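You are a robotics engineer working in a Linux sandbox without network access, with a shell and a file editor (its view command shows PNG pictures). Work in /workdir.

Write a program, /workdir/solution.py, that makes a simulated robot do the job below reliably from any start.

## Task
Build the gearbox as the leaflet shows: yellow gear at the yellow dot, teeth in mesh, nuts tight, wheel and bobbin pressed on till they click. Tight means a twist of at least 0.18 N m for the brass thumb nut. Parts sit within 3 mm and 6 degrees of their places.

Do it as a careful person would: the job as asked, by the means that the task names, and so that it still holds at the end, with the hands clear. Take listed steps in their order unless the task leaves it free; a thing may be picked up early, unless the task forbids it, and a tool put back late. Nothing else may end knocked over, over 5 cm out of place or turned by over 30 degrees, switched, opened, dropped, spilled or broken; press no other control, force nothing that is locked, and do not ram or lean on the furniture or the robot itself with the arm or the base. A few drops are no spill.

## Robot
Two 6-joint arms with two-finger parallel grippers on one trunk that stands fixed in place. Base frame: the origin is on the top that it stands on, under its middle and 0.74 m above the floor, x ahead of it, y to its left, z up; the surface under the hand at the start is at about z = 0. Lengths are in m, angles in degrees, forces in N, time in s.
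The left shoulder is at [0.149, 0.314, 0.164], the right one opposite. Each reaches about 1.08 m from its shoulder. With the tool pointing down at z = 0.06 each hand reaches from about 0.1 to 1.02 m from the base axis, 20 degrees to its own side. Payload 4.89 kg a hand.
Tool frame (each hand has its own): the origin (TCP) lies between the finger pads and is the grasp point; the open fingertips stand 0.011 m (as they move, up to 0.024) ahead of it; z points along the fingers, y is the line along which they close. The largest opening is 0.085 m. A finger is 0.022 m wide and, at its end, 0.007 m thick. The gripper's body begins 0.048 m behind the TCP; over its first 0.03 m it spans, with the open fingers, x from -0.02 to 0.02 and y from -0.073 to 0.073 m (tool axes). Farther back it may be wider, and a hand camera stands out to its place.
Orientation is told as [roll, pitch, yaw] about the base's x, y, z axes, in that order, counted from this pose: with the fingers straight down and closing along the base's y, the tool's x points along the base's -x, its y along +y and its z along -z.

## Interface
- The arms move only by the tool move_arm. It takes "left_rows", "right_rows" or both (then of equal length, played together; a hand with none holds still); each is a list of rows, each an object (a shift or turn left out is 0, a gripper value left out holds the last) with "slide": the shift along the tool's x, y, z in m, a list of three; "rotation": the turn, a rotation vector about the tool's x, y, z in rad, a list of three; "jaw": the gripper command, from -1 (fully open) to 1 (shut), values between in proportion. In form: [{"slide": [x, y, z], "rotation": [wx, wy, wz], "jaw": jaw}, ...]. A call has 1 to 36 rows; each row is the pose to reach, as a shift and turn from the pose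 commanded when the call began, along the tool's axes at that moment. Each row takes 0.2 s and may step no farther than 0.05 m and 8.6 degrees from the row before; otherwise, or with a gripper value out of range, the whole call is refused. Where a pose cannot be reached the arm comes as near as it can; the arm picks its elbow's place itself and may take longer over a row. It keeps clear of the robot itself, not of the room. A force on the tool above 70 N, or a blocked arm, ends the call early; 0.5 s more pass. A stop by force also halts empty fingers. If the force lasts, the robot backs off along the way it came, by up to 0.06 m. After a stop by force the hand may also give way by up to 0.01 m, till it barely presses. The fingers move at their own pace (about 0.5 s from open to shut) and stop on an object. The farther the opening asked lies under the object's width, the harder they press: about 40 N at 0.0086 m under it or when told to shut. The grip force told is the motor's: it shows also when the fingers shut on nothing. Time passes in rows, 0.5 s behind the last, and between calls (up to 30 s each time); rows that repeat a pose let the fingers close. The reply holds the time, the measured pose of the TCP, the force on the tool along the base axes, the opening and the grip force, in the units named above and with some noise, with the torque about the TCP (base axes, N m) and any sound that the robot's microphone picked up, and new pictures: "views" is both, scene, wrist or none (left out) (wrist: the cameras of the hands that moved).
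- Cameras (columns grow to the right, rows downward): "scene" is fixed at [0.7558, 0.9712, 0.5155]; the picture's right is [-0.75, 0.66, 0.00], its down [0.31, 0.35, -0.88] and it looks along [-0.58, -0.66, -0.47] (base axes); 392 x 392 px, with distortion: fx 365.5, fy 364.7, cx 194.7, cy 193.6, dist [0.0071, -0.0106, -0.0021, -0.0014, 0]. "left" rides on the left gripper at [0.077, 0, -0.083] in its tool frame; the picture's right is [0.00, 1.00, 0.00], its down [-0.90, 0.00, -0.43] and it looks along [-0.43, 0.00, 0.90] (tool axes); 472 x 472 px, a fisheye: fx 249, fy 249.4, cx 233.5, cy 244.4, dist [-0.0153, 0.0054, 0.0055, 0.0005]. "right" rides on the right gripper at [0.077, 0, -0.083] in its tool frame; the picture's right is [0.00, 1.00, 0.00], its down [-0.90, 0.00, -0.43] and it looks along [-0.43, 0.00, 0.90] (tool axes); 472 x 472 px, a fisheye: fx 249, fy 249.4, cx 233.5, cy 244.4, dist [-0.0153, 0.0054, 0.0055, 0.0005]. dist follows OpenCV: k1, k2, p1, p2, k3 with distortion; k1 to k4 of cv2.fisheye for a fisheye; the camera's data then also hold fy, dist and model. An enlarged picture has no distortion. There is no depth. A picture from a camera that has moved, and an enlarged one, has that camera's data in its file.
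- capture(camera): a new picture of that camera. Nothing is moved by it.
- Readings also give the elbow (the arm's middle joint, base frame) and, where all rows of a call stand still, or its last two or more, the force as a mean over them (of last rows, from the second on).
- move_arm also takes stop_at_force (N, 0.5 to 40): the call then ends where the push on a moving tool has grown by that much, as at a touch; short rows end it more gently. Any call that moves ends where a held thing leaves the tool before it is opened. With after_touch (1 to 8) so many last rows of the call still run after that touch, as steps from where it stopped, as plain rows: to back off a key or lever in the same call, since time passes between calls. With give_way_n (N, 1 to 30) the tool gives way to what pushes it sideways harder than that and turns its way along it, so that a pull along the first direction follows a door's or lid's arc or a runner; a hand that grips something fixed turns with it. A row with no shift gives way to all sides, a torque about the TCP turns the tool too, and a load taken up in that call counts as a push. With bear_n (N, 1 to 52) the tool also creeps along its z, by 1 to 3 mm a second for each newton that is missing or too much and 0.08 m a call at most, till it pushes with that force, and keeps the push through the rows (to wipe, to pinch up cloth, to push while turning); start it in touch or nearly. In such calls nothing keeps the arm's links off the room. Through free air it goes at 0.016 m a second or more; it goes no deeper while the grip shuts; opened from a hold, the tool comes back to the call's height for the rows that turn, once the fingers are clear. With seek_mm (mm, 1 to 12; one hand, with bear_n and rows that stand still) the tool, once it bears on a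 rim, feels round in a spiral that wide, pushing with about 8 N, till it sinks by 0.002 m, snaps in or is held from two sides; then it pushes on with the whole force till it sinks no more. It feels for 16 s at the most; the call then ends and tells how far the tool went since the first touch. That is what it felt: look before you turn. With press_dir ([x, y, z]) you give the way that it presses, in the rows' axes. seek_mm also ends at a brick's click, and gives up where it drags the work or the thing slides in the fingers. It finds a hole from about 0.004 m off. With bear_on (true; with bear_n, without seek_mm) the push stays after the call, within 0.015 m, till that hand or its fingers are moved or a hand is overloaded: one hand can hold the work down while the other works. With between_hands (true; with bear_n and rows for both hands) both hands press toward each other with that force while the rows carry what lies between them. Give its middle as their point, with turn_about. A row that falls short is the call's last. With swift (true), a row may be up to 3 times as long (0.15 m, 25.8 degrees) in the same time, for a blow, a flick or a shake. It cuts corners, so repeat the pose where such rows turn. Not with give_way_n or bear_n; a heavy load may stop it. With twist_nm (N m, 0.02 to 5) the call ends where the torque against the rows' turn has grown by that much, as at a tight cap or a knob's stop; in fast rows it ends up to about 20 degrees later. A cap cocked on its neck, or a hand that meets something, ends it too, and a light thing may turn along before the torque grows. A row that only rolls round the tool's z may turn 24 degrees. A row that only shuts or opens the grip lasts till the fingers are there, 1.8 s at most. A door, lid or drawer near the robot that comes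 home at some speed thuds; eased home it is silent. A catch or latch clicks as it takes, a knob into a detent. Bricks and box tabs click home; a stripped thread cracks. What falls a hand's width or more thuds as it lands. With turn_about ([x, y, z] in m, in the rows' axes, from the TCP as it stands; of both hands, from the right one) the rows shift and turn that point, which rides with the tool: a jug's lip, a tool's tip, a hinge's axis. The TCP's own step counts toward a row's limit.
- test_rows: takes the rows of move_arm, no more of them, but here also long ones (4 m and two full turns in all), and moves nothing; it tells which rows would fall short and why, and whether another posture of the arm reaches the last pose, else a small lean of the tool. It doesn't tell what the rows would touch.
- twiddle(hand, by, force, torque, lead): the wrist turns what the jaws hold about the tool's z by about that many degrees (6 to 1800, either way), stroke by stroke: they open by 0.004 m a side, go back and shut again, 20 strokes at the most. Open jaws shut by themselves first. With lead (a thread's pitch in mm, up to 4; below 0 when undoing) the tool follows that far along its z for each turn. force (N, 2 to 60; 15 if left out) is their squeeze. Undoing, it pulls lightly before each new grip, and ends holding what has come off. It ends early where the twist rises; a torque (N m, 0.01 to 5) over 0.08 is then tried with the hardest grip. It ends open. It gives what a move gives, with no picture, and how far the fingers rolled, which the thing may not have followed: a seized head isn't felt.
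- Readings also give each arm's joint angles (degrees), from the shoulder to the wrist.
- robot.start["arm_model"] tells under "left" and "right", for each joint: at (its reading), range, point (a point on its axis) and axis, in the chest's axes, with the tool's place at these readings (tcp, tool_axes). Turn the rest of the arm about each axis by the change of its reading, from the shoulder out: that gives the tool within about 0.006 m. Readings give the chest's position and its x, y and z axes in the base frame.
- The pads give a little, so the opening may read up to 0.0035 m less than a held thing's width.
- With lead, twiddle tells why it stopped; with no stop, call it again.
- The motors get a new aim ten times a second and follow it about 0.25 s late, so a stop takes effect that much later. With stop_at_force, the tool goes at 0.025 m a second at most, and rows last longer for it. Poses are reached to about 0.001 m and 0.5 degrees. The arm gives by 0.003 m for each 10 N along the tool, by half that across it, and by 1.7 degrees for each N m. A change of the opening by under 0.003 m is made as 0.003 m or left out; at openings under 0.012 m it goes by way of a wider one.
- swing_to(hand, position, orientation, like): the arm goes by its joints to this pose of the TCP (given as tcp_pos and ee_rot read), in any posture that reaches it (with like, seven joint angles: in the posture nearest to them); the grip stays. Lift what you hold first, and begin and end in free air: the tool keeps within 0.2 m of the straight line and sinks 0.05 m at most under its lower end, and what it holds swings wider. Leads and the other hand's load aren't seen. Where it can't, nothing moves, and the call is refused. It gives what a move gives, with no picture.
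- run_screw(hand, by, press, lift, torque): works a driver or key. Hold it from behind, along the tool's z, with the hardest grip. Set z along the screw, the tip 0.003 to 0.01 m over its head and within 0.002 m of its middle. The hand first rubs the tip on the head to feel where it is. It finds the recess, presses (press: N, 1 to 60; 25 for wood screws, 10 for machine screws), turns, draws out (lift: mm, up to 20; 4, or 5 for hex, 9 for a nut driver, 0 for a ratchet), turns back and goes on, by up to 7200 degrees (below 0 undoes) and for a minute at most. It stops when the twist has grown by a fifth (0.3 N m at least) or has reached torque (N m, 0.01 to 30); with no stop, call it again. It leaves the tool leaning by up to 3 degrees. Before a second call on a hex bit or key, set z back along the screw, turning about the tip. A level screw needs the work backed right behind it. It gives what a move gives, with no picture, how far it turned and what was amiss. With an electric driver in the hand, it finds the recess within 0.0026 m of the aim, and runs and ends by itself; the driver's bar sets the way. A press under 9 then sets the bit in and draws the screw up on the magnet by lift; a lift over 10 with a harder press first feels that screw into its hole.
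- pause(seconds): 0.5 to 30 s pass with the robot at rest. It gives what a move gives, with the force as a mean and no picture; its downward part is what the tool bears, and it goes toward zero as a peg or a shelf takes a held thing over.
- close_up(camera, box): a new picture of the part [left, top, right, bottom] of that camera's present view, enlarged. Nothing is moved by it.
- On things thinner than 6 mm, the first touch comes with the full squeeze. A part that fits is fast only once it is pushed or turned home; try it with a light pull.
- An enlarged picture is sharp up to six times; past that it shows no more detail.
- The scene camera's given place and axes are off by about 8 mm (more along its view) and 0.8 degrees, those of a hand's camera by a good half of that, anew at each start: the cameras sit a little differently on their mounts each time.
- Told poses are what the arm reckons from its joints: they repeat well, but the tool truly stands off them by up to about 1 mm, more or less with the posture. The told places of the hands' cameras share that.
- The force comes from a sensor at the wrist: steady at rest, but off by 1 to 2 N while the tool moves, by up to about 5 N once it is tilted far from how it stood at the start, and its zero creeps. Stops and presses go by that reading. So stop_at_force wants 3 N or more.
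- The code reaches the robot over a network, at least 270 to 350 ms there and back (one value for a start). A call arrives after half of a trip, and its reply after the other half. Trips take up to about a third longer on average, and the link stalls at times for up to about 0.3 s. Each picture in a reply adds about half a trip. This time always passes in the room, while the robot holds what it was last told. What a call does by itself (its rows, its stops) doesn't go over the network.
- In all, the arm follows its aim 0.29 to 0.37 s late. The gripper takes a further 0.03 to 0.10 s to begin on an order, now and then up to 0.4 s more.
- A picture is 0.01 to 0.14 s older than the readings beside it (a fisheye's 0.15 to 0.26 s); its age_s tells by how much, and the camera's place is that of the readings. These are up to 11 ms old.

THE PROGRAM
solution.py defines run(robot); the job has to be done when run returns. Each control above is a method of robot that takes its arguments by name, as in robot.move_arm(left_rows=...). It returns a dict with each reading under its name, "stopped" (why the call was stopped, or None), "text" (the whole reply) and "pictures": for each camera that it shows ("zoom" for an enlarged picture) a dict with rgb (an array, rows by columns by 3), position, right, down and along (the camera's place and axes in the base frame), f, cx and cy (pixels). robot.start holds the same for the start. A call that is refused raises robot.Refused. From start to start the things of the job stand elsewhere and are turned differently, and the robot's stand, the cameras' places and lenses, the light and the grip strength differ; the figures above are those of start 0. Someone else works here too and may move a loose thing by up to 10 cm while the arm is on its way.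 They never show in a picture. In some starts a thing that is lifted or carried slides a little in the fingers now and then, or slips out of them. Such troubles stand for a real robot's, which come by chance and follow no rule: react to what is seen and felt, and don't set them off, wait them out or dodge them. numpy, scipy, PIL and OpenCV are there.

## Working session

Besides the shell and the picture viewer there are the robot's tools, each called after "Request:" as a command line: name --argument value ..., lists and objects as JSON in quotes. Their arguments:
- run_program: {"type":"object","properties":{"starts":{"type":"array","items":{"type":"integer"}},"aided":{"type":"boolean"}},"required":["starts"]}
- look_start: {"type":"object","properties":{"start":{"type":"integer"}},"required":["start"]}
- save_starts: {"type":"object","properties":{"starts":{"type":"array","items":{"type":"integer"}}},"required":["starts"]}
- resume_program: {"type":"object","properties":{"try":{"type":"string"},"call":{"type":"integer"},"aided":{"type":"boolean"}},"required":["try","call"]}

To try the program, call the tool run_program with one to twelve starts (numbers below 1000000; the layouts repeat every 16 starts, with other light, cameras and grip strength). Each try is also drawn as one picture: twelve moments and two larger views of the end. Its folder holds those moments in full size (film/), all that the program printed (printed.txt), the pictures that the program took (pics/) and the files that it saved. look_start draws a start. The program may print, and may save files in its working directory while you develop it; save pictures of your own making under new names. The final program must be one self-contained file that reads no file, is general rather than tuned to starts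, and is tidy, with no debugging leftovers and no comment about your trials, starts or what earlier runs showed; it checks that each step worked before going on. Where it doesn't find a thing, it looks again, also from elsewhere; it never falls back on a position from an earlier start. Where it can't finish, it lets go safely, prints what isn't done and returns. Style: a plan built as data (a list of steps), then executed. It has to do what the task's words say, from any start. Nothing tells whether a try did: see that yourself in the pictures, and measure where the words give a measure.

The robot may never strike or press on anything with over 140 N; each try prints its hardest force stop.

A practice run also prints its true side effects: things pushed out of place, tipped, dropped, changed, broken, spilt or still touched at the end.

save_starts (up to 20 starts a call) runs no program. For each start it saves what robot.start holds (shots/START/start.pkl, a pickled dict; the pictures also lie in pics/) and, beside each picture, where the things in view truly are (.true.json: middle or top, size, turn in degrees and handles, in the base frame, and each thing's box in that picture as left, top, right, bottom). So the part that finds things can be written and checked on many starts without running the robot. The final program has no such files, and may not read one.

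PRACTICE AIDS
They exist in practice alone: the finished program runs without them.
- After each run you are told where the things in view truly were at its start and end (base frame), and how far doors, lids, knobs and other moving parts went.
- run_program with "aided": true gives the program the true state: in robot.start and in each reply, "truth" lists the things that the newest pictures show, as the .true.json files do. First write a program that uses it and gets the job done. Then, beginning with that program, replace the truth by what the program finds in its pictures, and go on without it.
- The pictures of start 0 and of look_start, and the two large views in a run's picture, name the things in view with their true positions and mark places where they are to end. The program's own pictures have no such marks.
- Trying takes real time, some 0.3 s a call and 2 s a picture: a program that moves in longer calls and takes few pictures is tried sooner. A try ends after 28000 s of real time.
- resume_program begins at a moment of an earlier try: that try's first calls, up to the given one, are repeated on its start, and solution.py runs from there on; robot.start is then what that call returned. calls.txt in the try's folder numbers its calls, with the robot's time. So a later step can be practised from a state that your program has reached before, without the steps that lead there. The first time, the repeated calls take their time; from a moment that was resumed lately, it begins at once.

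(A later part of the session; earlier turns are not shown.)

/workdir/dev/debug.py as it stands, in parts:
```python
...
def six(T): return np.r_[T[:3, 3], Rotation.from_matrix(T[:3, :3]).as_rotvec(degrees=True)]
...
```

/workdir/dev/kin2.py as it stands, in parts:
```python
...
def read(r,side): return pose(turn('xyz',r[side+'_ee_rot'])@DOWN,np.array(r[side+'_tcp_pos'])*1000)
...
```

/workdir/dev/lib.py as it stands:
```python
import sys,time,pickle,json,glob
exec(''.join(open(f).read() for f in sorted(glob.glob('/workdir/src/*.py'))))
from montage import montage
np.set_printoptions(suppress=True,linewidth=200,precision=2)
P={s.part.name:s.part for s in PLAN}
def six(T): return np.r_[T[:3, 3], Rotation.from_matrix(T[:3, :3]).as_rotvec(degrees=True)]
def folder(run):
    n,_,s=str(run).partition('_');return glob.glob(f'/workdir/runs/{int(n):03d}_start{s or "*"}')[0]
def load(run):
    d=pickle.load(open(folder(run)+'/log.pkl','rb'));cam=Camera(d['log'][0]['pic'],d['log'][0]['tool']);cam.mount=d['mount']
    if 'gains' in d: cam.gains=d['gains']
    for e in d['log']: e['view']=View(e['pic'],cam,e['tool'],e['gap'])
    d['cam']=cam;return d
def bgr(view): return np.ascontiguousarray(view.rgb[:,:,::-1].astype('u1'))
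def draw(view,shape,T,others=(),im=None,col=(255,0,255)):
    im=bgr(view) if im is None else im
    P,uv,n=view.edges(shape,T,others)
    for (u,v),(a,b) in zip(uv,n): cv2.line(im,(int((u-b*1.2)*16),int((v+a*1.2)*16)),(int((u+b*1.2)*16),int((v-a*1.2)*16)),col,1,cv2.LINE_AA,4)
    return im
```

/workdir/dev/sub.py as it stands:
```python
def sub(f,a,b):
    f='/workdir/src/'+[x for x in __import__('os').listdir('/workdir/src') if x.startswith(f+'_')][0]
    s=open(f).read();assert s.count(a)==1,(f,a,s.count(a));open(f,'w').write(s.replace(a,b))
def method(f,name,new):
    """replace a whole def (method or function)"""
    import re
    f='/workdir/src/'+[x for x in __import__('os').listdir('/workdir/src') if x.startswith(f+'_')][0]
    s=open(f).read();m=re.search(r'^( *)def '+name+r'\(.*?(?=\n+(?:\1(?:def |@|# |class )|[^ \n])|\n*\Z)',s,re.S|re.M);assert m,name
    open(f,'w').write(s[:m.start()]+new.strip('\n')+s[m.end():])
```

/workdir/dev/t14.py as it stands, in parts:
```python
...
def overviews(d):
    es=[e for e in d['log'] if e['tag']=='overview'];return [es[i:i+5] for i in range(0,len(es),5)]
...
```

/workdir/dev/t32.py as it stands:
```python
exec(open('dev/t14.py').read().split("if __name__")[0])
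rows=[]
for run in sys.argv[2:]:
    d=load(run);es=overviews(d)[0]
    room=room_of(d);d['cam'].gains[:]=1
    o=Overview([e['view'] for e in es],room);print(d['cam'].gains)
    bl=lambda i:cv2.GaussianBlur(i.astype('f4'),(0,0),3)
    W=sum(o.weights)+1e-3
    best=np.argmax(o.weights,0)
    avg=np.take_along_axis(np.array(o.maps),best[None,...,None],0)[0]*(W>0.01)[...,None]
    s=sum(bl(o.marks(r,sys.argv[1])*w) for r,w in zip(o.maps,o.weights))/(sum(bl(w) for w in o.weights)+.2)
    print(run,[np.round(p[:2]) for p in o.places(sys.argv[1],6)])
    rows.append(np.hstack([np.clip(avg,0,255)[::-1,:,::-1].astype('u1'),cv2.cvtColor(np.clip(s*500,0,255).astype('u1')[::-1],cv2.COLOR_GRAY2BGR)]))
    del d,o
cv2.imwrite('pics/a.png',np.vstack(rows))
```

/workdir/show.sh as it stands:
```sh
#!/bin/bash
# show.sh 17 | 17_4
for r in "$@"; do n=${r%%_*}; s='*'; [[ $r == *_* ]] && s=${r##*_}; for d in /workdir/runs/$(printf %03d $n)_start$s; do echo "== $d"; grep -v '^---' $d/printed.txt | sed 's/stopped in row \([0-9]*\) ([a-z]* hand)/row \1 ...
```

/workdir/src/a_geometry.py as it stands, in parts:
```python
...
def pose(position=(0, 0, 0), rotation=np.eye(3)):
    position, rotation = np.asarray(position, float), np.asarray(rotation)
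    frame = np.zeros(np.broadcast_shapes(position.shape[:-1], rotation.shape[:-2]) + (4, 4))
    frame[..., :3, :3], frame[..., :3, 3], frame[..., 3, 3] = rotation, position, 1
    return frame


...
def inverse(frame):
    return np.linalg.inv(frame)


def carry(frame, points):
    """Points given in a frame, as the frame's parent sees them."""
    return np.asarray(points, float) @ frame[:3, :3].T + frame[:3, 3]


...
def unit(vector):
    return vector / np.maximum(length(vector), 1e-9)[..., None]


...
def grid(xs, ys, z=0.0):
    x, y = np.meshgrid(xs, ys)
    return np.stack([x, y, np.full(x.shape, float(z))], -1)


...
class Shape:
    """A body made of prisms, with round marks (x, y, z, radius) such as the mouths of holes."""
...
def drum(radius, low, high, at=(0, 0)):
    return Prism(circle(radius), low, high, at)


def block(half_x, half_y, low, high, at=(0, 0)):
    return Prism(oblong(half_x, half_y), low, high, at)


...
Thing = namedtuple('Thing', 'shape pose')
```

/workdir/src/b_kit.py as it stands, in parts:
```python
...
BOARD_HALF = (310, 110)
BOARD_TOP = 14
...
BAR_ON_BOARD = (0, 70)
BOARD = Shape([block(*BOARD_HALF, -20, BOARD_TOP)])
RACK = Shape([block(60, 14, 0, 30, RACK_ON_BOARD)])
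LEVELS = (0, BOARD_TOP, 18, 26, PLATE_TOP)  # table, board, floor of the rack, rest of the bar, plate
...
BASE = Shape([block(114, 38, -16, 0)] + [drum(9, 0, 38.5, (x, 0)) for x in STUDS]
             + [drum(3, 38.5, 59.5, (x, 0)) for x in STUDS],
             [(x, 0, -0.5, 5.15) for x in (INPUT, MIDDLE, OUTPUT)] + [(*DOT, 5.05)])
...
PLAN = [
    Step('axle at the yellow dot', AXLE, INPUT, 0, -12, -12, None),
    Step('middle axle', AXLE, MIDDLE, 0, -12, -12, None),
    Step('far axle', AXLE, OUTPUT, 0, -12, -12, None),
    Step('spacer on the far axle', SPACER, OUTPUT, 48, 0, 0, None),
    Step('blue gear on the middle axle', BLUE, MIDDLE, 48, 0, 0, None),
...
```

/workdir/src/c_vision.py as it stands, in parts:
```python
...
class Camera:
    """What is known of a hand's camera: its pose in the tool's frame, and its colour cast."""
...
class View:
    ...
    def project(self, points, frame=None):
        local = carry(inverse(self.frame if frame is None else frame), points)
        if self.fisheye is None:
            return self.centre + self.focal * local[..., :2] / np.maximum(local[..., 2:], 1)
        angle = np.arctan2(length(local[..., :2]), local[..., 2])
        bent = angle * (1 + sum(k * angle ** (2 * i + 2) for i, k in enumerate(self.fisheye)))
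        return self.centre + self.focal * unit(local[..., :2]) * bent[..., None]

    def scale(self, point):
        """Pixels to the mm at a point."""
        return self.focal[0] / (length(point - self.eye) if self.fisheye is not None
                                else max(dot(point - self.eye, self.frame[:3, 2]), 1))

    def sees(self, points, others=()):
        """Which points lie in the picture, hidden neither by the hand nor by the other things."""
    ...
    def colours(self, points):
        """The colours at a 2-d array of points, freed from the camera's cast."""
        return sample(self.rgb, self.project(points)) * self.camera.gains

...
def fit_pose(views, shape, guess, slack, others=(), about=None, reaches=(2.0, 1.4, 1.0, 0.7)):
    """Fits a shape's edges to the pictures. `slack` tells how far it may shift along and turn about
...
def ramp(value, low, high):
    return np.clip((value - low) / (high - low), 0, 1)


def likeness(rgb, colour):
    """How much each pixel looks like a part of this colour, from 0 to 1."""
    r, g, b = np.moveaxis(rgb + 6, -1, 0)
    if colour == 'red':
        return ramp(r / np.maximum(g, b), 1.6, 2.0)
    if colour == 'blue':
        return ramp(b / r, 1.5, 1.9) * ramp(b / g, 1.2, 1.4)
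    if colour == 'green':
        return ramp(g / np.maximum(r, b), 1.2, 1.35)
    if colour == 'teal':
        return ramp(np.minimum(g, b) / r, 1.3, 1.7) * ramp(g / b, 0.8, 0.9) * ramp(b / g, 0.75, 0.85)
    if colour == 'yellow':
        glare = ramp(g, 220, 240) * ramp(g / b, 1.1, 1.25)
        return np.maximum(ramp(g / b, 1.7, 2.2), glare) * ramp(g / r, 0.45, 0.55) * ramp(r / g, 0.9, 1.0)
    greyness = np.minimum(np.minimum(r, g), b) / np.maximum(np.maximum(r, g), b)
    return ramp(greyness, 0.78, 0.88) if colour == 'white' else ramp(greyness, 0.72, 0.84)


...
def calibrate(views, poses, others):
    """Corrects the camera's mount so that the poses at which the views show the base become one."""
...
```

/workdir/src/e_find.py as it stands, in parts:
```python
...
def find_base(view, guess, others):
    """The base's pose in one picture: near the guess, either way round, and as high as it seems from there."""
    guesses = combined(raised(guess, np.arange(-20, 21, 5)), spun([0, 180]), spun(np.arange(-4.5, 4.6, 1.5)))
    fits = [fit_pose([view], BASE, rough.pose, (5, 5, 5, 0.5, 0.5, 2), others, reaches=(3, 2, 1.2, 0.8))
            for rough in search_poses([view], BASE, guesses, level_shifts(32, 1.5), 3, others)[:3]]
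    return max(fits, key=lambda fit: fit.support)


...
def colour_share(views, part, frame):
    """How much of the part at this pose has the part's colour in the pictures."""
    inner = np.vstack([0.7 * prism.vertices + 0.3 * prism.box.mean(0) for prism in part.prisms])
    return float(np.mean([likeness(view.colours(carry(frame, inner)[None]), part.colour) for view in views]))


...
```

View /workdir/pics/a.png

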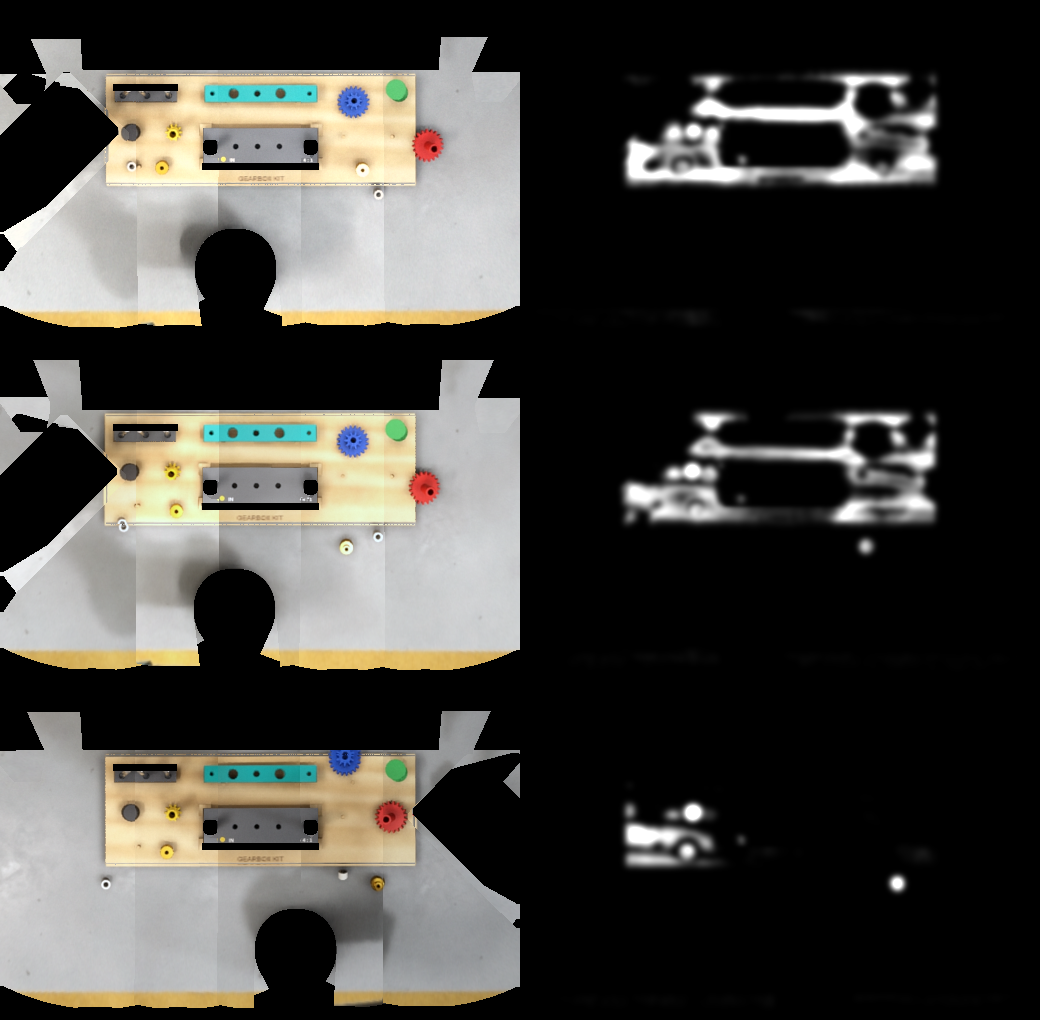

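```bash
cd /workdir && rm -f pics/a.png && python3 - <<'E'
exec(open('/workdir/dev/sub.py').read())
sub('c','''        glare = ramp(g, 220, 240) * ramp(g / b, 1.1, 1.25)
        return np.maximum(ramp(g / b, 1.7, 2.2), glare) * ramp(g / r, 0.45, 0.55) * ramp(r / g, 0.9, 1.0)
''','''        pale = or_glare * ramp(g, 220, 240) * ramp(g / b, 1.1, 1.25)
        return np.maximum(ramp(g / b, 1.7, 2.2), pale) * ramp(g / r, 0.45, 0.55) * ramp(r / g, 0.9, 1.0)
''')
sub('c','''def likeness(rgb, colour):
    """How much each pixel looks like a part of this colour, from 0 to 1."""''','''def likeness(rgb, colour, or_glare=False):
    """How much each pixel looks like a part of this colour, from 0 to 1. Brass in glare is as pale as the wood."""''')
sub('e','''[None]), part.colour) for view in views]))''','''[None]), part.colour, True) for view in views]))''')
E
python3 dev/t32.py yellow 22_76 21_62 21_61; ls runs | tail -30
```

```text
[1.05 1.   0.96]
22_76 [array([ 165., -139.]), array([ 100., -172.]), array([ 380., -457.]), array([ 140., -119.]), array([ 186., -164.])]
[0.93 1.   1.09]
21_62 [array([ 167., -138.]), array([ 117., -196.]), array([ 307., -489.]), array([ 186., -164.]), array([ 141., -117.]), array([ 199., -246.])]
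[0.98 0.99 1.03]
21_61 [array([427., 399.]), array([ 37., 211.]), array([381., 463.]), array([401., 379.]), array([319., 370.]), array([447., 425.])]
014_start8
015_start8
016_start8
017_start13
017_start2
017_start4
018_start18
018_start20
018_start24
019_start19
019_start25
019_start26
019_start30
019_start36
019_start45
020_start13
021_start48
021_start53
021_start54
021_start55
021_start57
021_start61
021_start62
022_start65
022_start67
022_start69
022_start74
022_start75
022_start76
022_start79
```

View /workdir/pics/a.png

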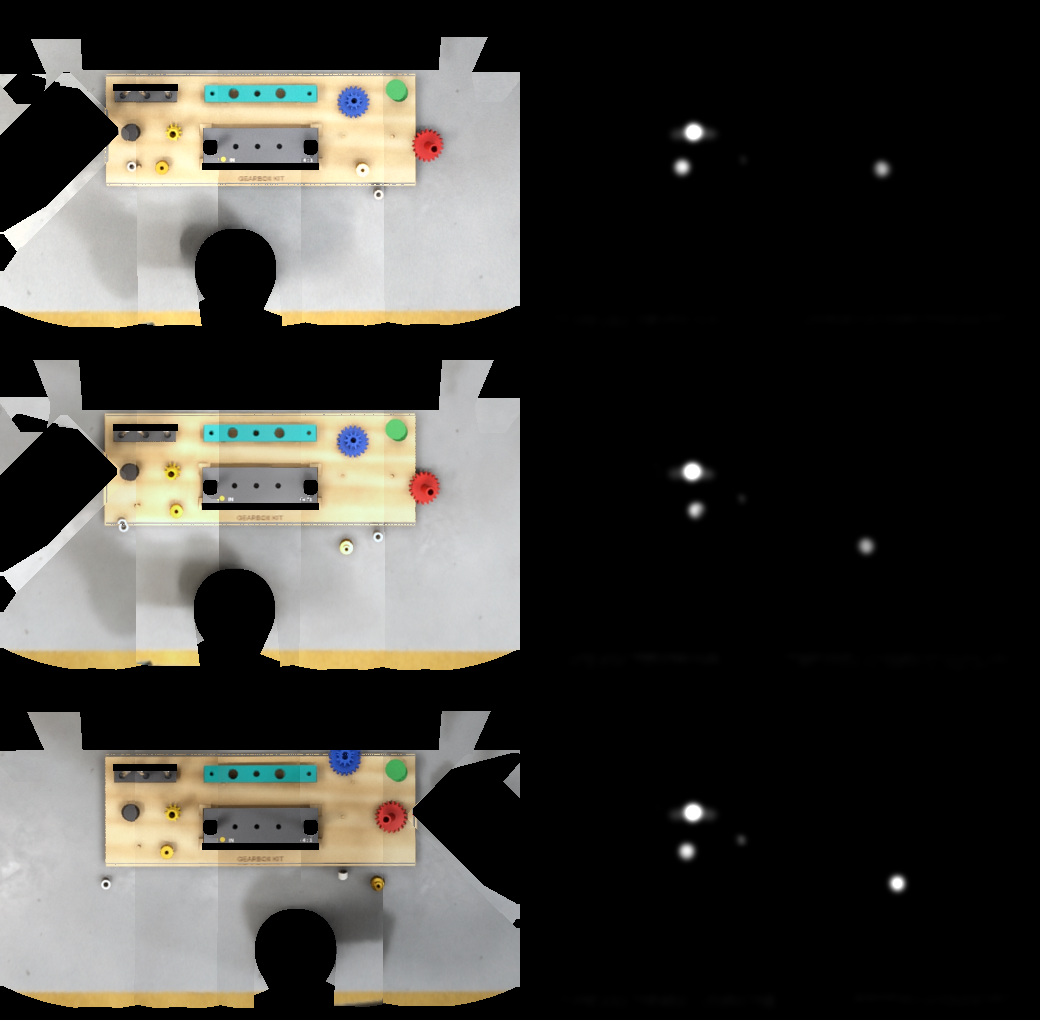

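```bash
cd /workdir && rm -f pics/a.png && cat > dev/t33.py <<'E'
exec(open('dev/t14.py').read().split("if __name__")[0])
rows=[]
for run in sys.argv[1:]:
    d=load(run);es=overviews(d)
    print(run,len(es))
    es=es[-1]
    pts=carry(d['board'],grid(np.arange(-320,320,.5),np.arange(-120,120,.5),14))
    ws=[unit(e['view'].eye-pts)[...,2]**8*e['view'].sees(pts.reshape(-1,3)).reshape(pts.shape[:2]) for e in es]
    best=np.argmax(ws,0)
    avg=np.take_along_axis(np.array([e['view'].colours(pts) for e in es]),best[None,...,None],0)[0]
    rows.append(np.clip(avg,0,255)[::-1,:,::-1].astype('u1'))
    del d
cv2.imwrite('pics/a.png',np.vstack(rows))
E
python3 dev/t33.py 22_76 22_74
```

```text
22_76 7
22_74 1
```

View /workdir/pics/a.png

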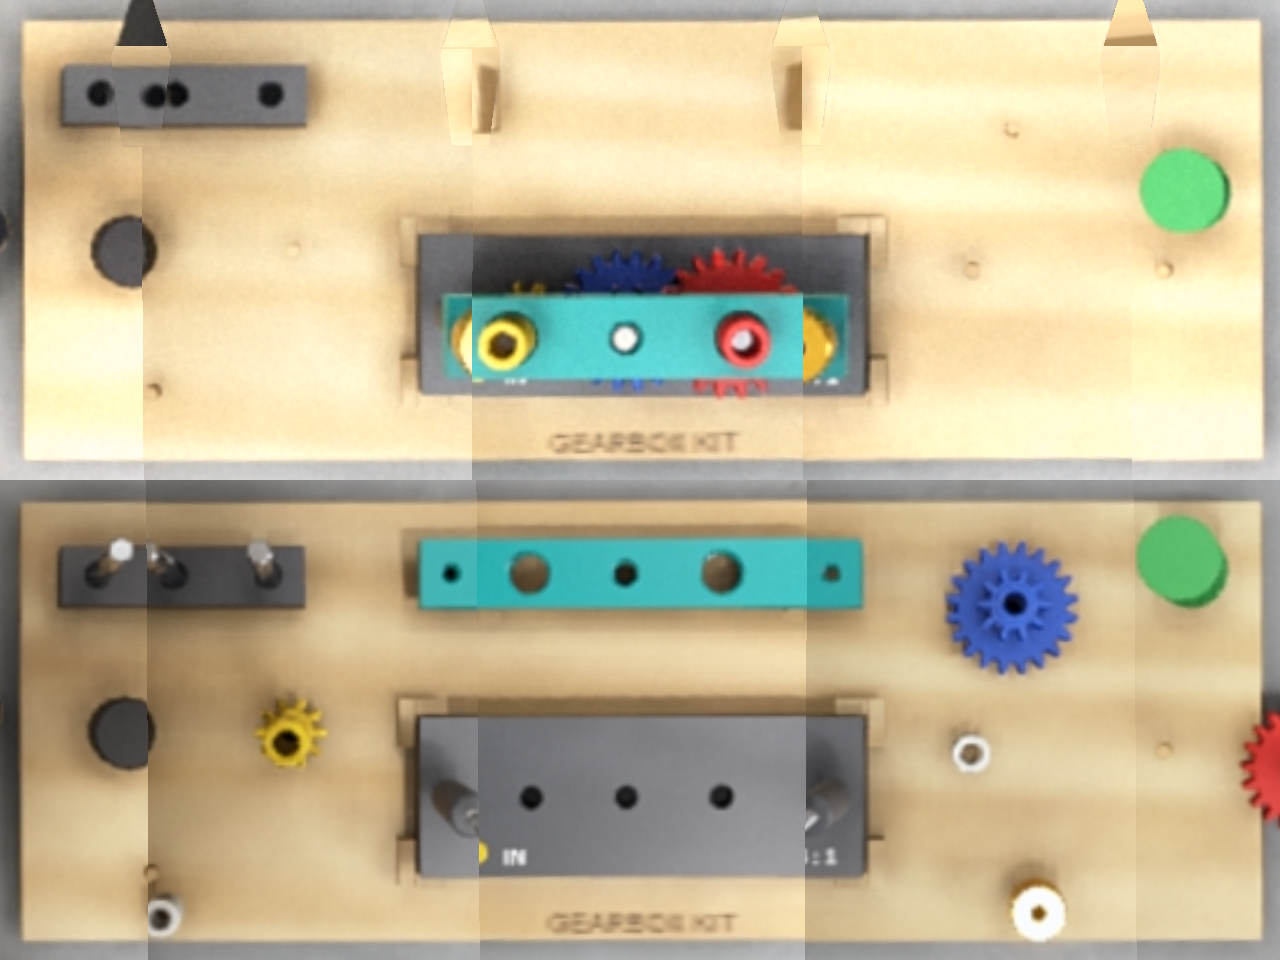

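```bash
cd /workdir && rm -f pics/a.png && sed -n 170,176p runs/022_start74/calls.txt | cut -c1-300; cat > dev/t34.py <<'E'
exec(open('dev/t14.py').read().split("if __name__")[0])
d=load('22_74');B=d['board']
vs=[e for e in d['log'] if e['view'].fisheye is None and e['view'].sees(carry(B,[(-245,-75,18)]))[0] and e['n']<200]
print([(e['n'],round(e['view'].scale(carry(B,(-245,-75,18))),1)) for e in vs])
ims=[]
for e in vs[-8:]:
    v=e['view'];im=bgr(v)
    for h,c in ((20,(255,0,255)),):
        draw(v,Shape([drum(4,14,h,(-245,-75))]),B,im=im,col=c)
    u,w=v.project(carry(B,(-245,-75,17))).astype(int);r=int(14*v.scale(carry(B,(-245,-75,17))))
    im=cv2.copyMakeBorder(im,r,r,r,r,0)[w:w+2*r,u:u+2*r];ims.append(cv2.resize(im,(300,300),interpolation=cv2.INTER_CUBIC))
while len(ims)%4: ims.append(0*ims[0])
cv2.imwrite('pics/a.png',np.vstack([np.hstack(ims[i:i+4]) for i in range(0,len(ims),4)]))
views=[e['view'] for e in vs[-8:]]
for h in (18,19,20,21,22,24):
  for r in (3.5,4,4.5):
    f=fit_pose(views,Shape([drum(r,14,h)]),B@pose((-245,-75,0)),(2,2,0,0,0,0));print(h,r,(inverse(B)@f.pose)[:3,3],round(f.support,2))
E
python3 dev/t34.py
```

```text
170 384.5 s close_up
171 387.4 s move_arm
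172 388.7 s move_arm
173 390.1 s move_arm
174 392.4 s move_arm
175 394.1 s move_arm
176 394.4 s close_up
[(13, np.float64(0.7)), (71, np.float64(7.2)), (73, np.float64(7.8)), (170, np.float64(9.6)), (176, np.float64(7.7)), (178, np.float64(7.4)), (180, np.float64(9.2)), (186, np.float64(7.4)), (188, np.float64(7.4)), (190, np.float64(8.9))]
18 3.5 [-244.9   -75.56    0.  ] 0.44
18 4 [-245.24  -75.66    0.  ] 0.57
18 4.5 [-245.34  -75.12    0.  ] 0.42
19 3.5 [-244.63  -75.33    0.  ] 0.49
19 4 [-245.09  -75.59    0.  ] 0.64
19 4.5 [-245.51  -75.36    0.  ] 0.46
20 3.5 [-244.49  -75.34    0.  ] 0.52
20 4 [-244.92  -75.61    0.  ] 0.6
20 4.5 [-245.34  -75.47    0.  ] 0.44
21 3.5 [-244.41  -75.58    0.  ] 0.51
21 4 [-244.38  -75.13    0.  ] 0.45
21 4.5 [-244.97  -75.54    0.  ] 0.38
22 3.5 [-244.41  -75.53    0.  ] 0.48
22 4 [-244.2  -75.     0. ] 0.38
22 4.5 [-244.62  -75.13    0.  ] 0.29
24 3.5 [-244.38  -75.38    0.  ] 0.34
24 4 [-245.06  -75.7     0.  ] 0.38
24 4.5 [-245.23  -75.34    0.  ] 0.26
```

View /workdir/pics/a.png

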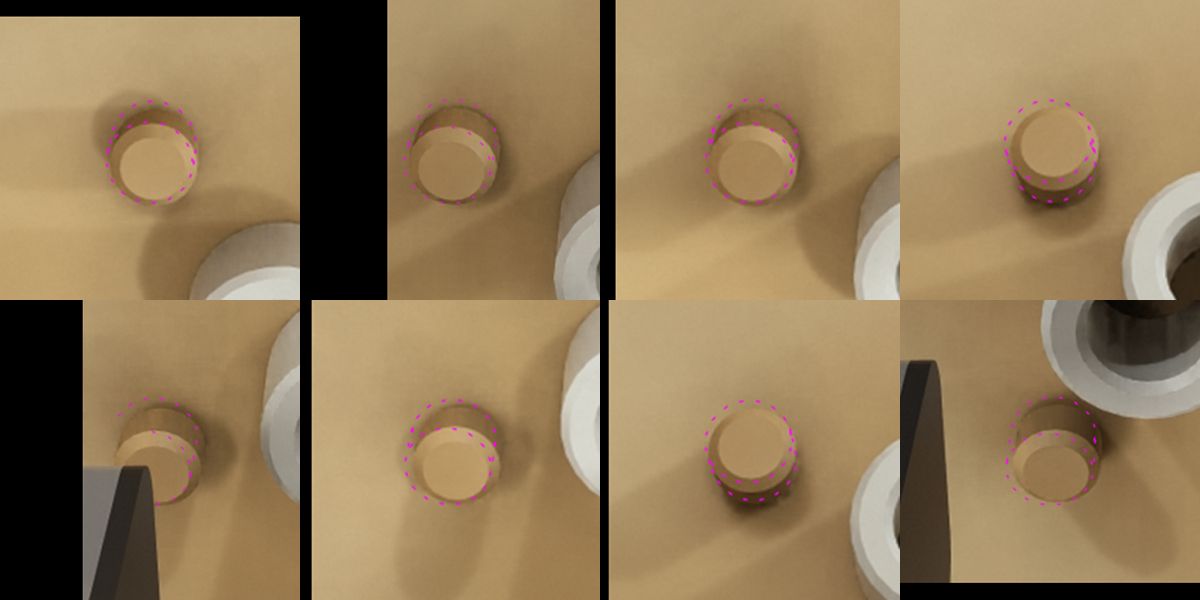

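```bash
cd /workdir && rm -f pics/a.png && python3 - <<'E'
exec(open('/workdir/dev/sub.py').read())
sub('b','''BOARD = Shape([block(*BOARD_HALF, -20, BOARD_TOP)])
''','''PEGS = [(-245, -75), (-175, -5), (165, -15), (185, 55), (260, -15)]
BAR_RESTS = [(-78, 70), (78, 70)]
BRACKETS = [(x, y) for x in (-111, 111) for y in (-70, 0)]
BOARD = Shape([block(*BOARD_HALF, -20, BOARD_TOP)] + [drum(5.5, 0, 20, at) for at in PEGS]
              + [block(6, 16, 0, 26, at) for at in BAR_RESTS] + [block(12, 12, 0, 22, at) for at in BRACKETS])
''')
E
cat > dev/t35.py <<'E'
exec(open('dev/t14.py').read().split("if __name__")[0])
d=load('22_76');B=d['board']
ims=[]
for at in [(-175,-5),(165,-15),(185,55),(260,-15),(-78,70),(78,70),(111,0),(-111,-70)]:
    p=carry(B,(*at,20))
    vs=[e for e in d['log'] if e['view'].sees(p[None],[Thing(P[n],T) for n,T in e['loose']]+[Thing(PLAN[i].part,d['base']@T) for i,T in e['fitted'].items()])[0] and e['n']>(330 if at[0]<0 or at[1]!=-15 else 260)]
    e=max(vs,key=lambda e:e['view'].scale(p));v=e['view'];im=bgr(v)
    draw(v,BOARD,B,[Thing(BASE,d['base'])],im=im)
    u,w=v.project(p).astype(int);r=int(30*v.scale(p))
    im=cv2.copyMakeBorder(im,r,r,r,r,0)[w:w+2*r,u:u+2*r];ims.append(cv2.resize(im,(300,300),interpolation=cv2.INTER_CUBIC))
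cv2.imwrite('pics/a.png',np.vstack([np.hstack(ims[i:i+4]) for i in range(0,len(ims),4)]))
E
python3 dev/t35.py
```

```text
(no output)
```

View /workdir/pics/a.png

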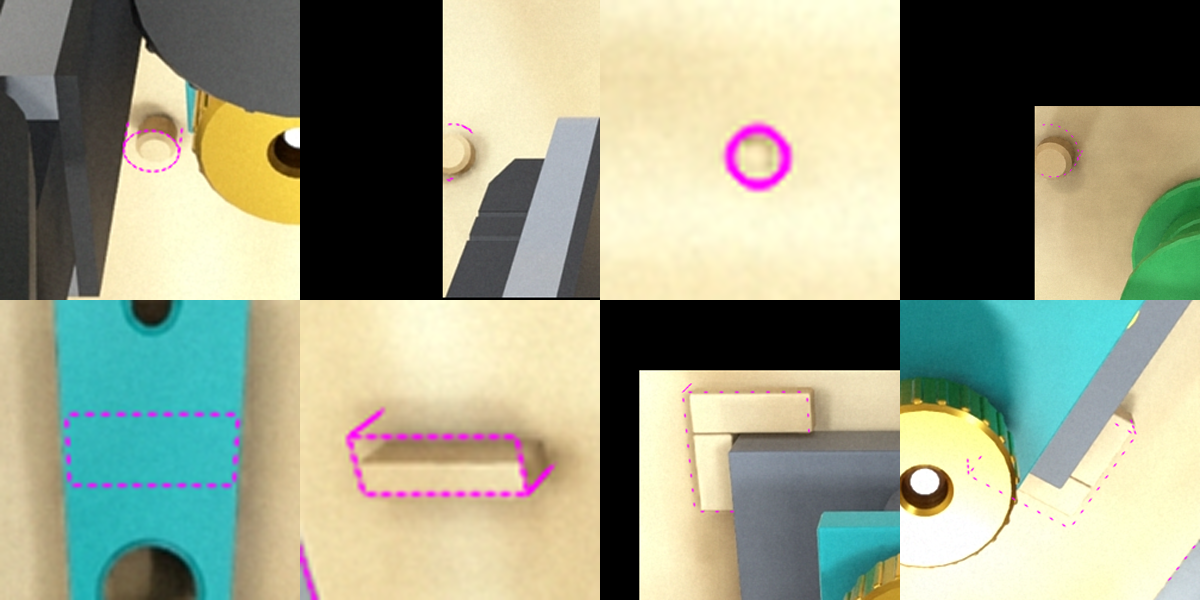

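```bash
cd /workdir && python3 - <<'E'
exec(open('/workdir/dev/sub.py').read())
sub('b','BAR_RESTS = [(-78, 70), (78, 70)]','BAR_RESTS = [(-80, 70), (80, 70)]')
sub('b','block(6, 16, 0, 26, at)','block(4, 16, 0, 26, at)')
E
for r in 22_69 22_74 22_75 22_79 22_67 22_76 21_54 21_55 21_57 21_61 21_62; do echo $r; ./show.sh $r | grep -E "base " | cut -c1-150; done
```

```text
22_69
 [15] base [ 268.2 -282.4 29.7 0. 0. -45. ] mount [ 77.9 2.5 -92.4 -19.7 -19.8 88.6]
 [301] base moved [ 0. -0.1 -0.1] [0.34, 0.34]
 [333] base moved [-0.2 -0.2 0.2] [0.31, 0.31]
 [355] base moved [-0. 0.3 -0. ] [0.33, 0.33]
22_74
 [15] base [ 268.8 -283.1 29.8 0. 0. -44.9] mount [ 74.9 1. -82.8 -20. -19.8 88.4]
 [245] base moved [ 0.3 0.2 -0.3] [0.55, 0.55]
 [309] base moved [-0.6 -0. -0. ] [0.52, 0.52]
 [331] base moved [0.1 0.1 0.1] [0.63, 0.63]
 [363] base moved [0.2 0.1 0.1] [0.61, 0.61]
22_75
 [15] base [ 269.8 -282.9 29.8 0. 0. -45.2] mount [ 80.8 -0.2 -82.5 -20.8 -20. 88.2]
 [243] base moved [-0.1 -0. -0.2] [0.56, 0.56]
 [275] base moved [-0.3 0.3 0. ] [0.61, 0.61]
 [319] base moved [0.5 0. 0. ] [0.62, 0.62]
22_79
 [15] base [ 268.6 -283.2 30.1 0. 0. -45. ] mount [ 77.4 -0.1 -89.4 -20. -19.8 88.3]
 [191] base moved [ 0. -0.1 -0.1] [0.45, 0.45]
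 [236] base moved [ 0.4 -0.1 -0.2] [0.52, 0.52]
 [284] base moved [ 0.4 -0.3 0. ] [0.64, 0.64]
 [328] base moved [-0.5 0.5 0.1] [0.6, 0.6]
22_67
 [15] base [ 268.9 -282.7 30.1 0. 0. -44.9] mount [ 71.6 -0.1 -85.3 -20.1 -19.4 88.4]
 [274] base moved [-0.2 0.1 -0.2] [0.61, 0.61]
 [322] base moved [ 0.5 -0.3 -0.1] [0.63, 0.63]
22_76
 [15] base [ 267.9 -282.7 30.1 0. 0. -44.8] mount [ 74.4 -0.4 -82.6 -20.1 -20.7 88.3]
 [375] base moved [-0.4 -0.1 -0.2] [0.59, 0.59]
 [407] base moved [-0.2 0.1 0. ] [0.52, 0.52]
21_54
 [15] base [ 268.6 -283. 29.9 0. 0. -45. ] mount [ 74.1 1.6 -84.9 -19.7 -19.6 87.7]
 [287] base moved [-0.1 0.2 -0.3] [0.52, 0.52]
 [319] base moved [ 0. -0. 0.1] [0.54, 0.54]
 [360] base moved [ 0.1 0.2 -0. ] [0.55, 0.55]
21_55
 [15] base [ 268.9 -283.2 30.2 0. 0. -45. ] mount [ 72.7 1.4 -78.5 -20.1 -20.1 88.3]
 [248] base moved [-0.2 -0.1 -0.2] [0.59, 0.6]
 [296] base moved [ 0.2 0.5 -0. ] [0.63, 0.63]
 [318] base moved [-0.1 -0.1 -0. ] [0.58, 0.58]
21_57
 [15] base [ 282.8 297.3 30.5 -0. -0. -135.1] mount [ 79.7 3.1 -85.1 -19.5 -19.8 88.1]
 [257] base moved [-0.3 -0.3 0. ] [0.54, 0.54]
 [305] base moved [ 0.2 0.1 -0.3] [0.54, 0.54]
 [327] base moved [-0. 0.3 0.1] [0.61, 0.61]
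21_61
 [15] base [ 282.7 296.8 29.9 -0. -0. -135. ] mount [ 73.2 0.1 -79.5 -19.9 -20.6 88.3]
 [248] base moved [ 0.5 -0.1 -0.2] [0.52, 0.52]
 [370] base moved [-0.2 0. -0.1] [0.5, 0.5]
 [392] base moved [0.2 0.4 0.2] [0.59, 0.58]
 [416] base moved [ 0.1 -0.1 -0. ] [0.54, 0.54]
21_62
 [15] base [ 269.8 -282.8 29.5 0. 0. -45.1] mount [ 81.2 1.6 -80.4 -20. -19.8 88.5]
 [260] base moved [ 0.4 0.1 -0.3] [0.6, 0.6]
 [325] base moved [-0.4 0.2 0.2] [0.63, 0.63]
 [349] base moved [ 1.3 -1.1 0.1] [0.63, 0.63]
 [381] base moved [-0.3 -0.3 0.1] [0.62, 0.62]
```

```bash
cd /workdir && rm -f pics/a.png && cat > dev/t36.py <<'E'
exec(open('dev/t14.py').read().split("if __name__")[0])
d=load('22_69')
es=[e for e in d['log'] if e['tag']=='follow'][:4]
ims=[]
for e in es:
    v=e['view'];others=[Thing(PLAN[i].part,d['base']@T) for i,T in e['fitted'].items()]
    f=fit_pose([v],BASE,d['base'],(3,3,0,0,0,1),others);print(e['n'],f.support,six(inverse(d['base'])@f.pose),v.rgb.shape)
    f=fit_pose([v],BASE,d['base'],(3,3,3,1,1,1),others);print('   ',f.support,six(inverse(d['base'])@f.pose))
    ims.append(cv2.resize(draw(v,BASE,d['base'],others),(600,600)))
cv2.imwrite('pics/a.png',np.vstack([np.hstack(ims[i:i+2]) for i in range(0,len(ims),2)]))
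E
python3 dev/t36.py
```

```text
298 0.44197990704757517 [ 0.28 -0.6   0.    0.    0.   -0.46] (472, 472, 3)
    0.44093217358059317 [ 0.24 -0.6   0.09  0.23  0.09 -0.46]
301 0.4894464212681072 [-0.17  0.37  0.    0.    0.   -0.51] (472, 472, 3)
    0.5159570447061377 [-0.19  0.35  0.17  0.07  0.43 -0.5 ]
330 0.46575361985454267 [ 0.22 -0.93  0.    0.    0.   -0.37] (472, 472, 3)
    0.4637692679389979 [ 0.19 -0.93  0.16  0.14 -0.02 -0.37]
333 0.5198675686254752 [-0.37  0.41  0.    0.    0.   -0.45] (472, 472, 3)
    0.5304483868035003 [-0.31  0.38  0.41  0.03  0.34 -0.46]
```

View /workdir/pics/a.png

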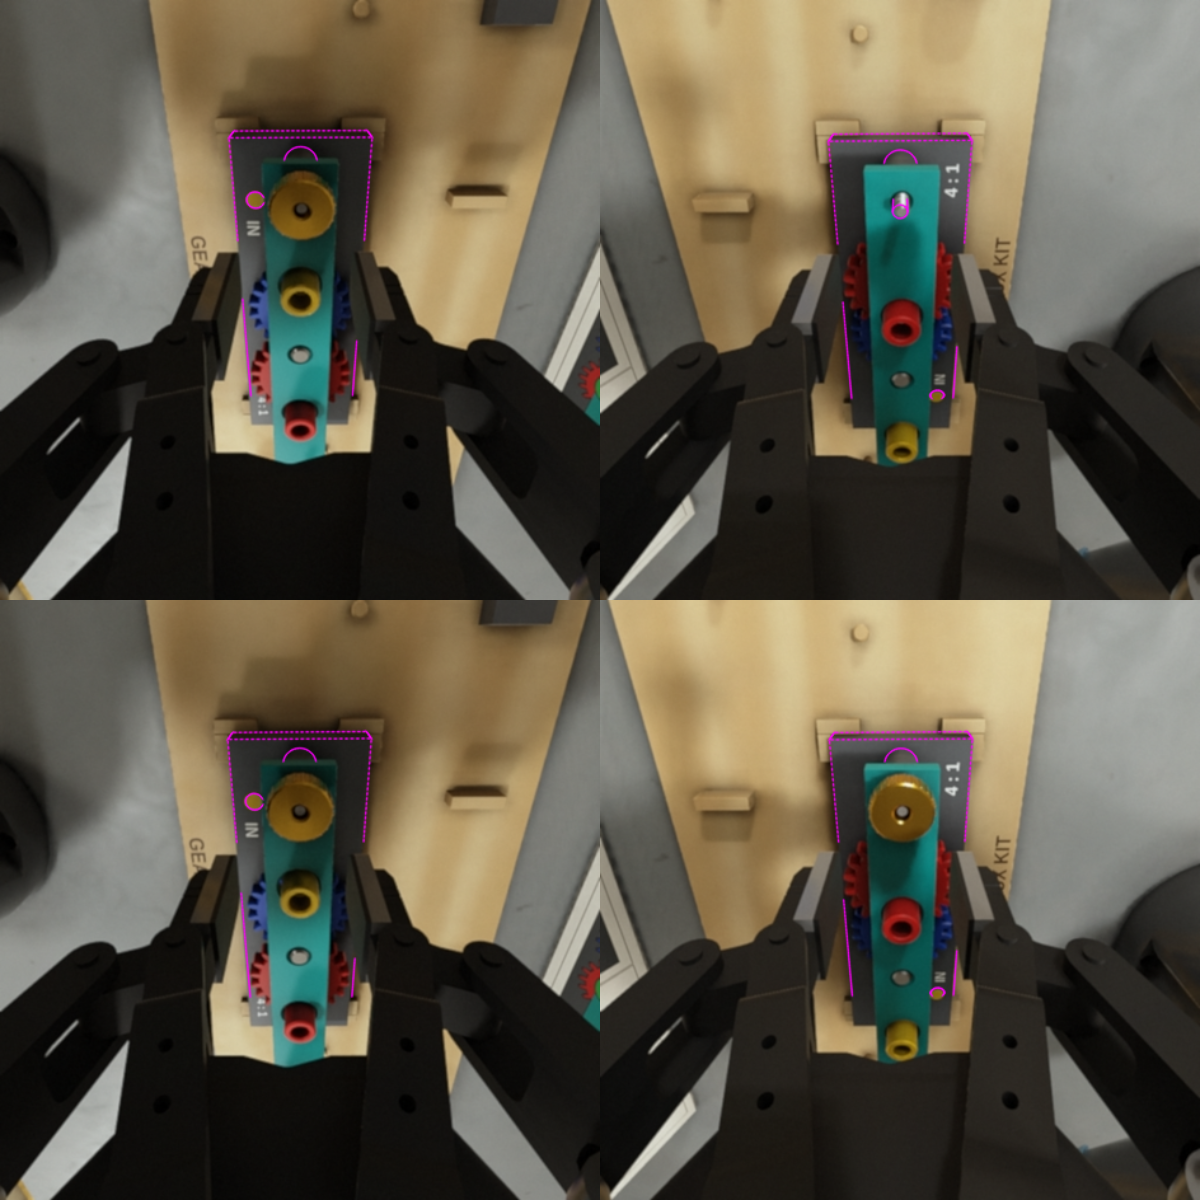

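```bash
cd /workdir && cat dev/t30.py; cat > dev/t37.py <<'E'
exec(open('dev/t14.py').read().split("if __name__")[0])
for run in sys.argv[1:]:
    d=load(run);es=[e for e in d['log'] if e['tag']=='base']
    old=d['mount'].copy();cam=d['cam'];cam.mount=Camera(es[0]['pic'],es[0]['tool']).mount
    fits=[find_base(e['view'],d['base'],[]) for e in es];print(run,[round(f.support,2) for f in fits])
    f=calibrate([e['view'] for e in es],[f.pose for f in fits],[]);print('  old',six(old),six(d['base']),'\n  new',six(cam.mount),six(f.pose),f.support)
    print('  each',[np.round(six(inverse(f.pose)@fit_pose([e['view']],BASE,f.pose,(3,3,0,0,0,1)).pose)[[0,1,5]],1).tolist() for e in es])
    fs=[e for e in d['log'] if e['tag']=='follow']
    for a,b in zip(fs[::2],fs[1::2]):
        others=[Thing(PLAN[i].part,f.pose@T) for i,T in a['fitted'].items()]
        g=fit_pose([a['view'],b['view']],BASE,f.pose,(3,3,0,0,0,1),others);print('  follow',round(g.support,2),six(inverse(f.pose)@g.pose)[[0,1,5]],[np.round(six(inverse(f.pose)@fit_pose([e['view']],BASE,f.pose,(3,3,0,0,0,1),others).pose)[[0,1,5]],1).tolist() for e in (a,b)])
    del d
E
python3 dev/t37.py 22_69 22_79 22_74
```

```text
exec(open('dev/lib.py').read())
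for run in sys.argv[1:]:
    d=load(run);E=[e for e in d['log'] if e['tag']=='base'];cam=d['cam'];final=cam.mount;cam.mount=Camera(E[0]['pic'],E[0]['tool']).mount;told=cam.mount
    g=pose((4,-6,0))@d['base']@spun(1.5) if run!='22_65' else d['base']
    t=time.time();F=[find_base(e['view'],g,[]) for e in E];print(run,[(round(f.support,2),round(f.pose[2,3]),round(heading(f.pose[:3,0]))) for f in F],round(time.time()-t))
    c=calibrate([e['view'] for e in E],[f.pose for f in F],[]);print('   ',six(c.pose)[[0,1,2,5]],round(c.support,2),six(inverse(told)@cam.mount),'was',six(inverse(told)@final),flush=True)
22_69 [0.56, 0.56, 0.61, 0.55, 0.52, 0.52, 0.58]
  old [ 77.88   2.47 -92.36 -19.75 -19.83  88.56] [ 268.1  -282.24   29.7     0.      0.    -44.87] 
  new [ 78.07   2.79 -92.4  -19.66 -19.93  88.29] [ 268.08 -282.5    29.9     0.      0.    -44.78] 0.5056492006235723
  each [[0.3, -0.3, -0.2], [-0.4, -0.2, -0.1], [-0.0, 0.2, 0.0], [0.3, -0.0, 0.1], [0.0, 0.2, -0.1], [-0.1, 0.0, -0.1], [-0.1, 0.0, 0.1]]
  follow 0.44 [-0.09  0.06 -0.31] [[-0.0, 0.0, -0.3], [-0.2, 0.1, -0.4]]
  follow 0.43 [-0.29 -0.06 -0.13] [[-0.1, -0.3, -0.2], [-0.4, 0.2, -0.3]]
  follow 0.47 [-0.38  0.2  -0.08] [[-0.2, 0.1, -0.1], [-0.6, 0.3, -0.2]]
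22_79 [0.61, 0.54, 0.57, 0.69, 0.56, 0.59, 0.58]
  old [ 77.43  -0.12 -89.39 -20.05 -19.79  88.34] [ 268.78 -283.41   30.06    0.      0.    -45.06] 
  new [ 77.38  -0.11 -89.64 -20.01 -19.78  88.3 ] [ 268.53 -283.22   30.14    0.      0.    -45.01] 0.5411990512250442
  each [[0.3, -0.0, -0.0], [0.1, -0.0, -0.0], [0.0, -0.0, 0.1], [-0.3, -0.1, 0.0], [-0.2, -0.1, -0.0], [-0.1, -0.0, -0.0], [0.1, 0.3, -0.0]]
  follow 0.45 [ 0.04 -0.1  -0.05] [[0.2, 0.2, 0.1], [-0.1, -0.4, 0.1]]
  follow 0.52 [ 0.43 -0.17 -0.21] [[0.7, 0.1, -0.1], [0.1, -0.4, -0.1]]
  follow 0.63 [ 0.82 -0.44 -0.16] [[0.9, -0.4, -0.2], [0.8, -0.5, -0.1]]
  follow 0.59 [ 0.32  0.04 -0.03] [[0.6, 0.2, 0.1], [0.1, -0.2, 0.0]]
22_74 [0.59, 0.6, 0.59, 0.61, 0.54, 0.56, 0.6]
  old [ 74.89   0.97 -82.83 -19.95 -19.79  88.37] [ 269.03 -282.86   29.78    0.      0.    -45.04] 
  new [ 74.78   0.87 -83.12 -19.93 -19.74  88.35] [ 268.72 -283.07   29.89    0.      0.    -44.93] 0.5502647684696426
  each [[0.0, -0.2, -0.2], [-0.2, -0.1, 0.0], [0.1, 0.2, 0.1], [0.1, 0.0, 0.1], [0.1, 0.1, -0.0], [-0.2, -0.0, -0.1], [-0.0, 0.0, 0.0]]
  follow 0.56 [ 0.38  0.26 -0.28] [[0.4, 0.2, -0.3], [0.3, 0.3, -0.3]]
  follow 0.53 [-0.25  0.25 -0.28] [[-0.2, 0.5, -0.2], [-0.4, 0.0, -0.2]]
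  follow 0.63 [-0.11  0.31 -0.17] [[-0.1, 0.4, -0.2], [0.1, 0.2, -0.1]]
  follow 0.61 [ 0.07  0.37 -0.09] [[0.1, 0.3, -0.1], [0.0, 0.5, -0.1]]
```

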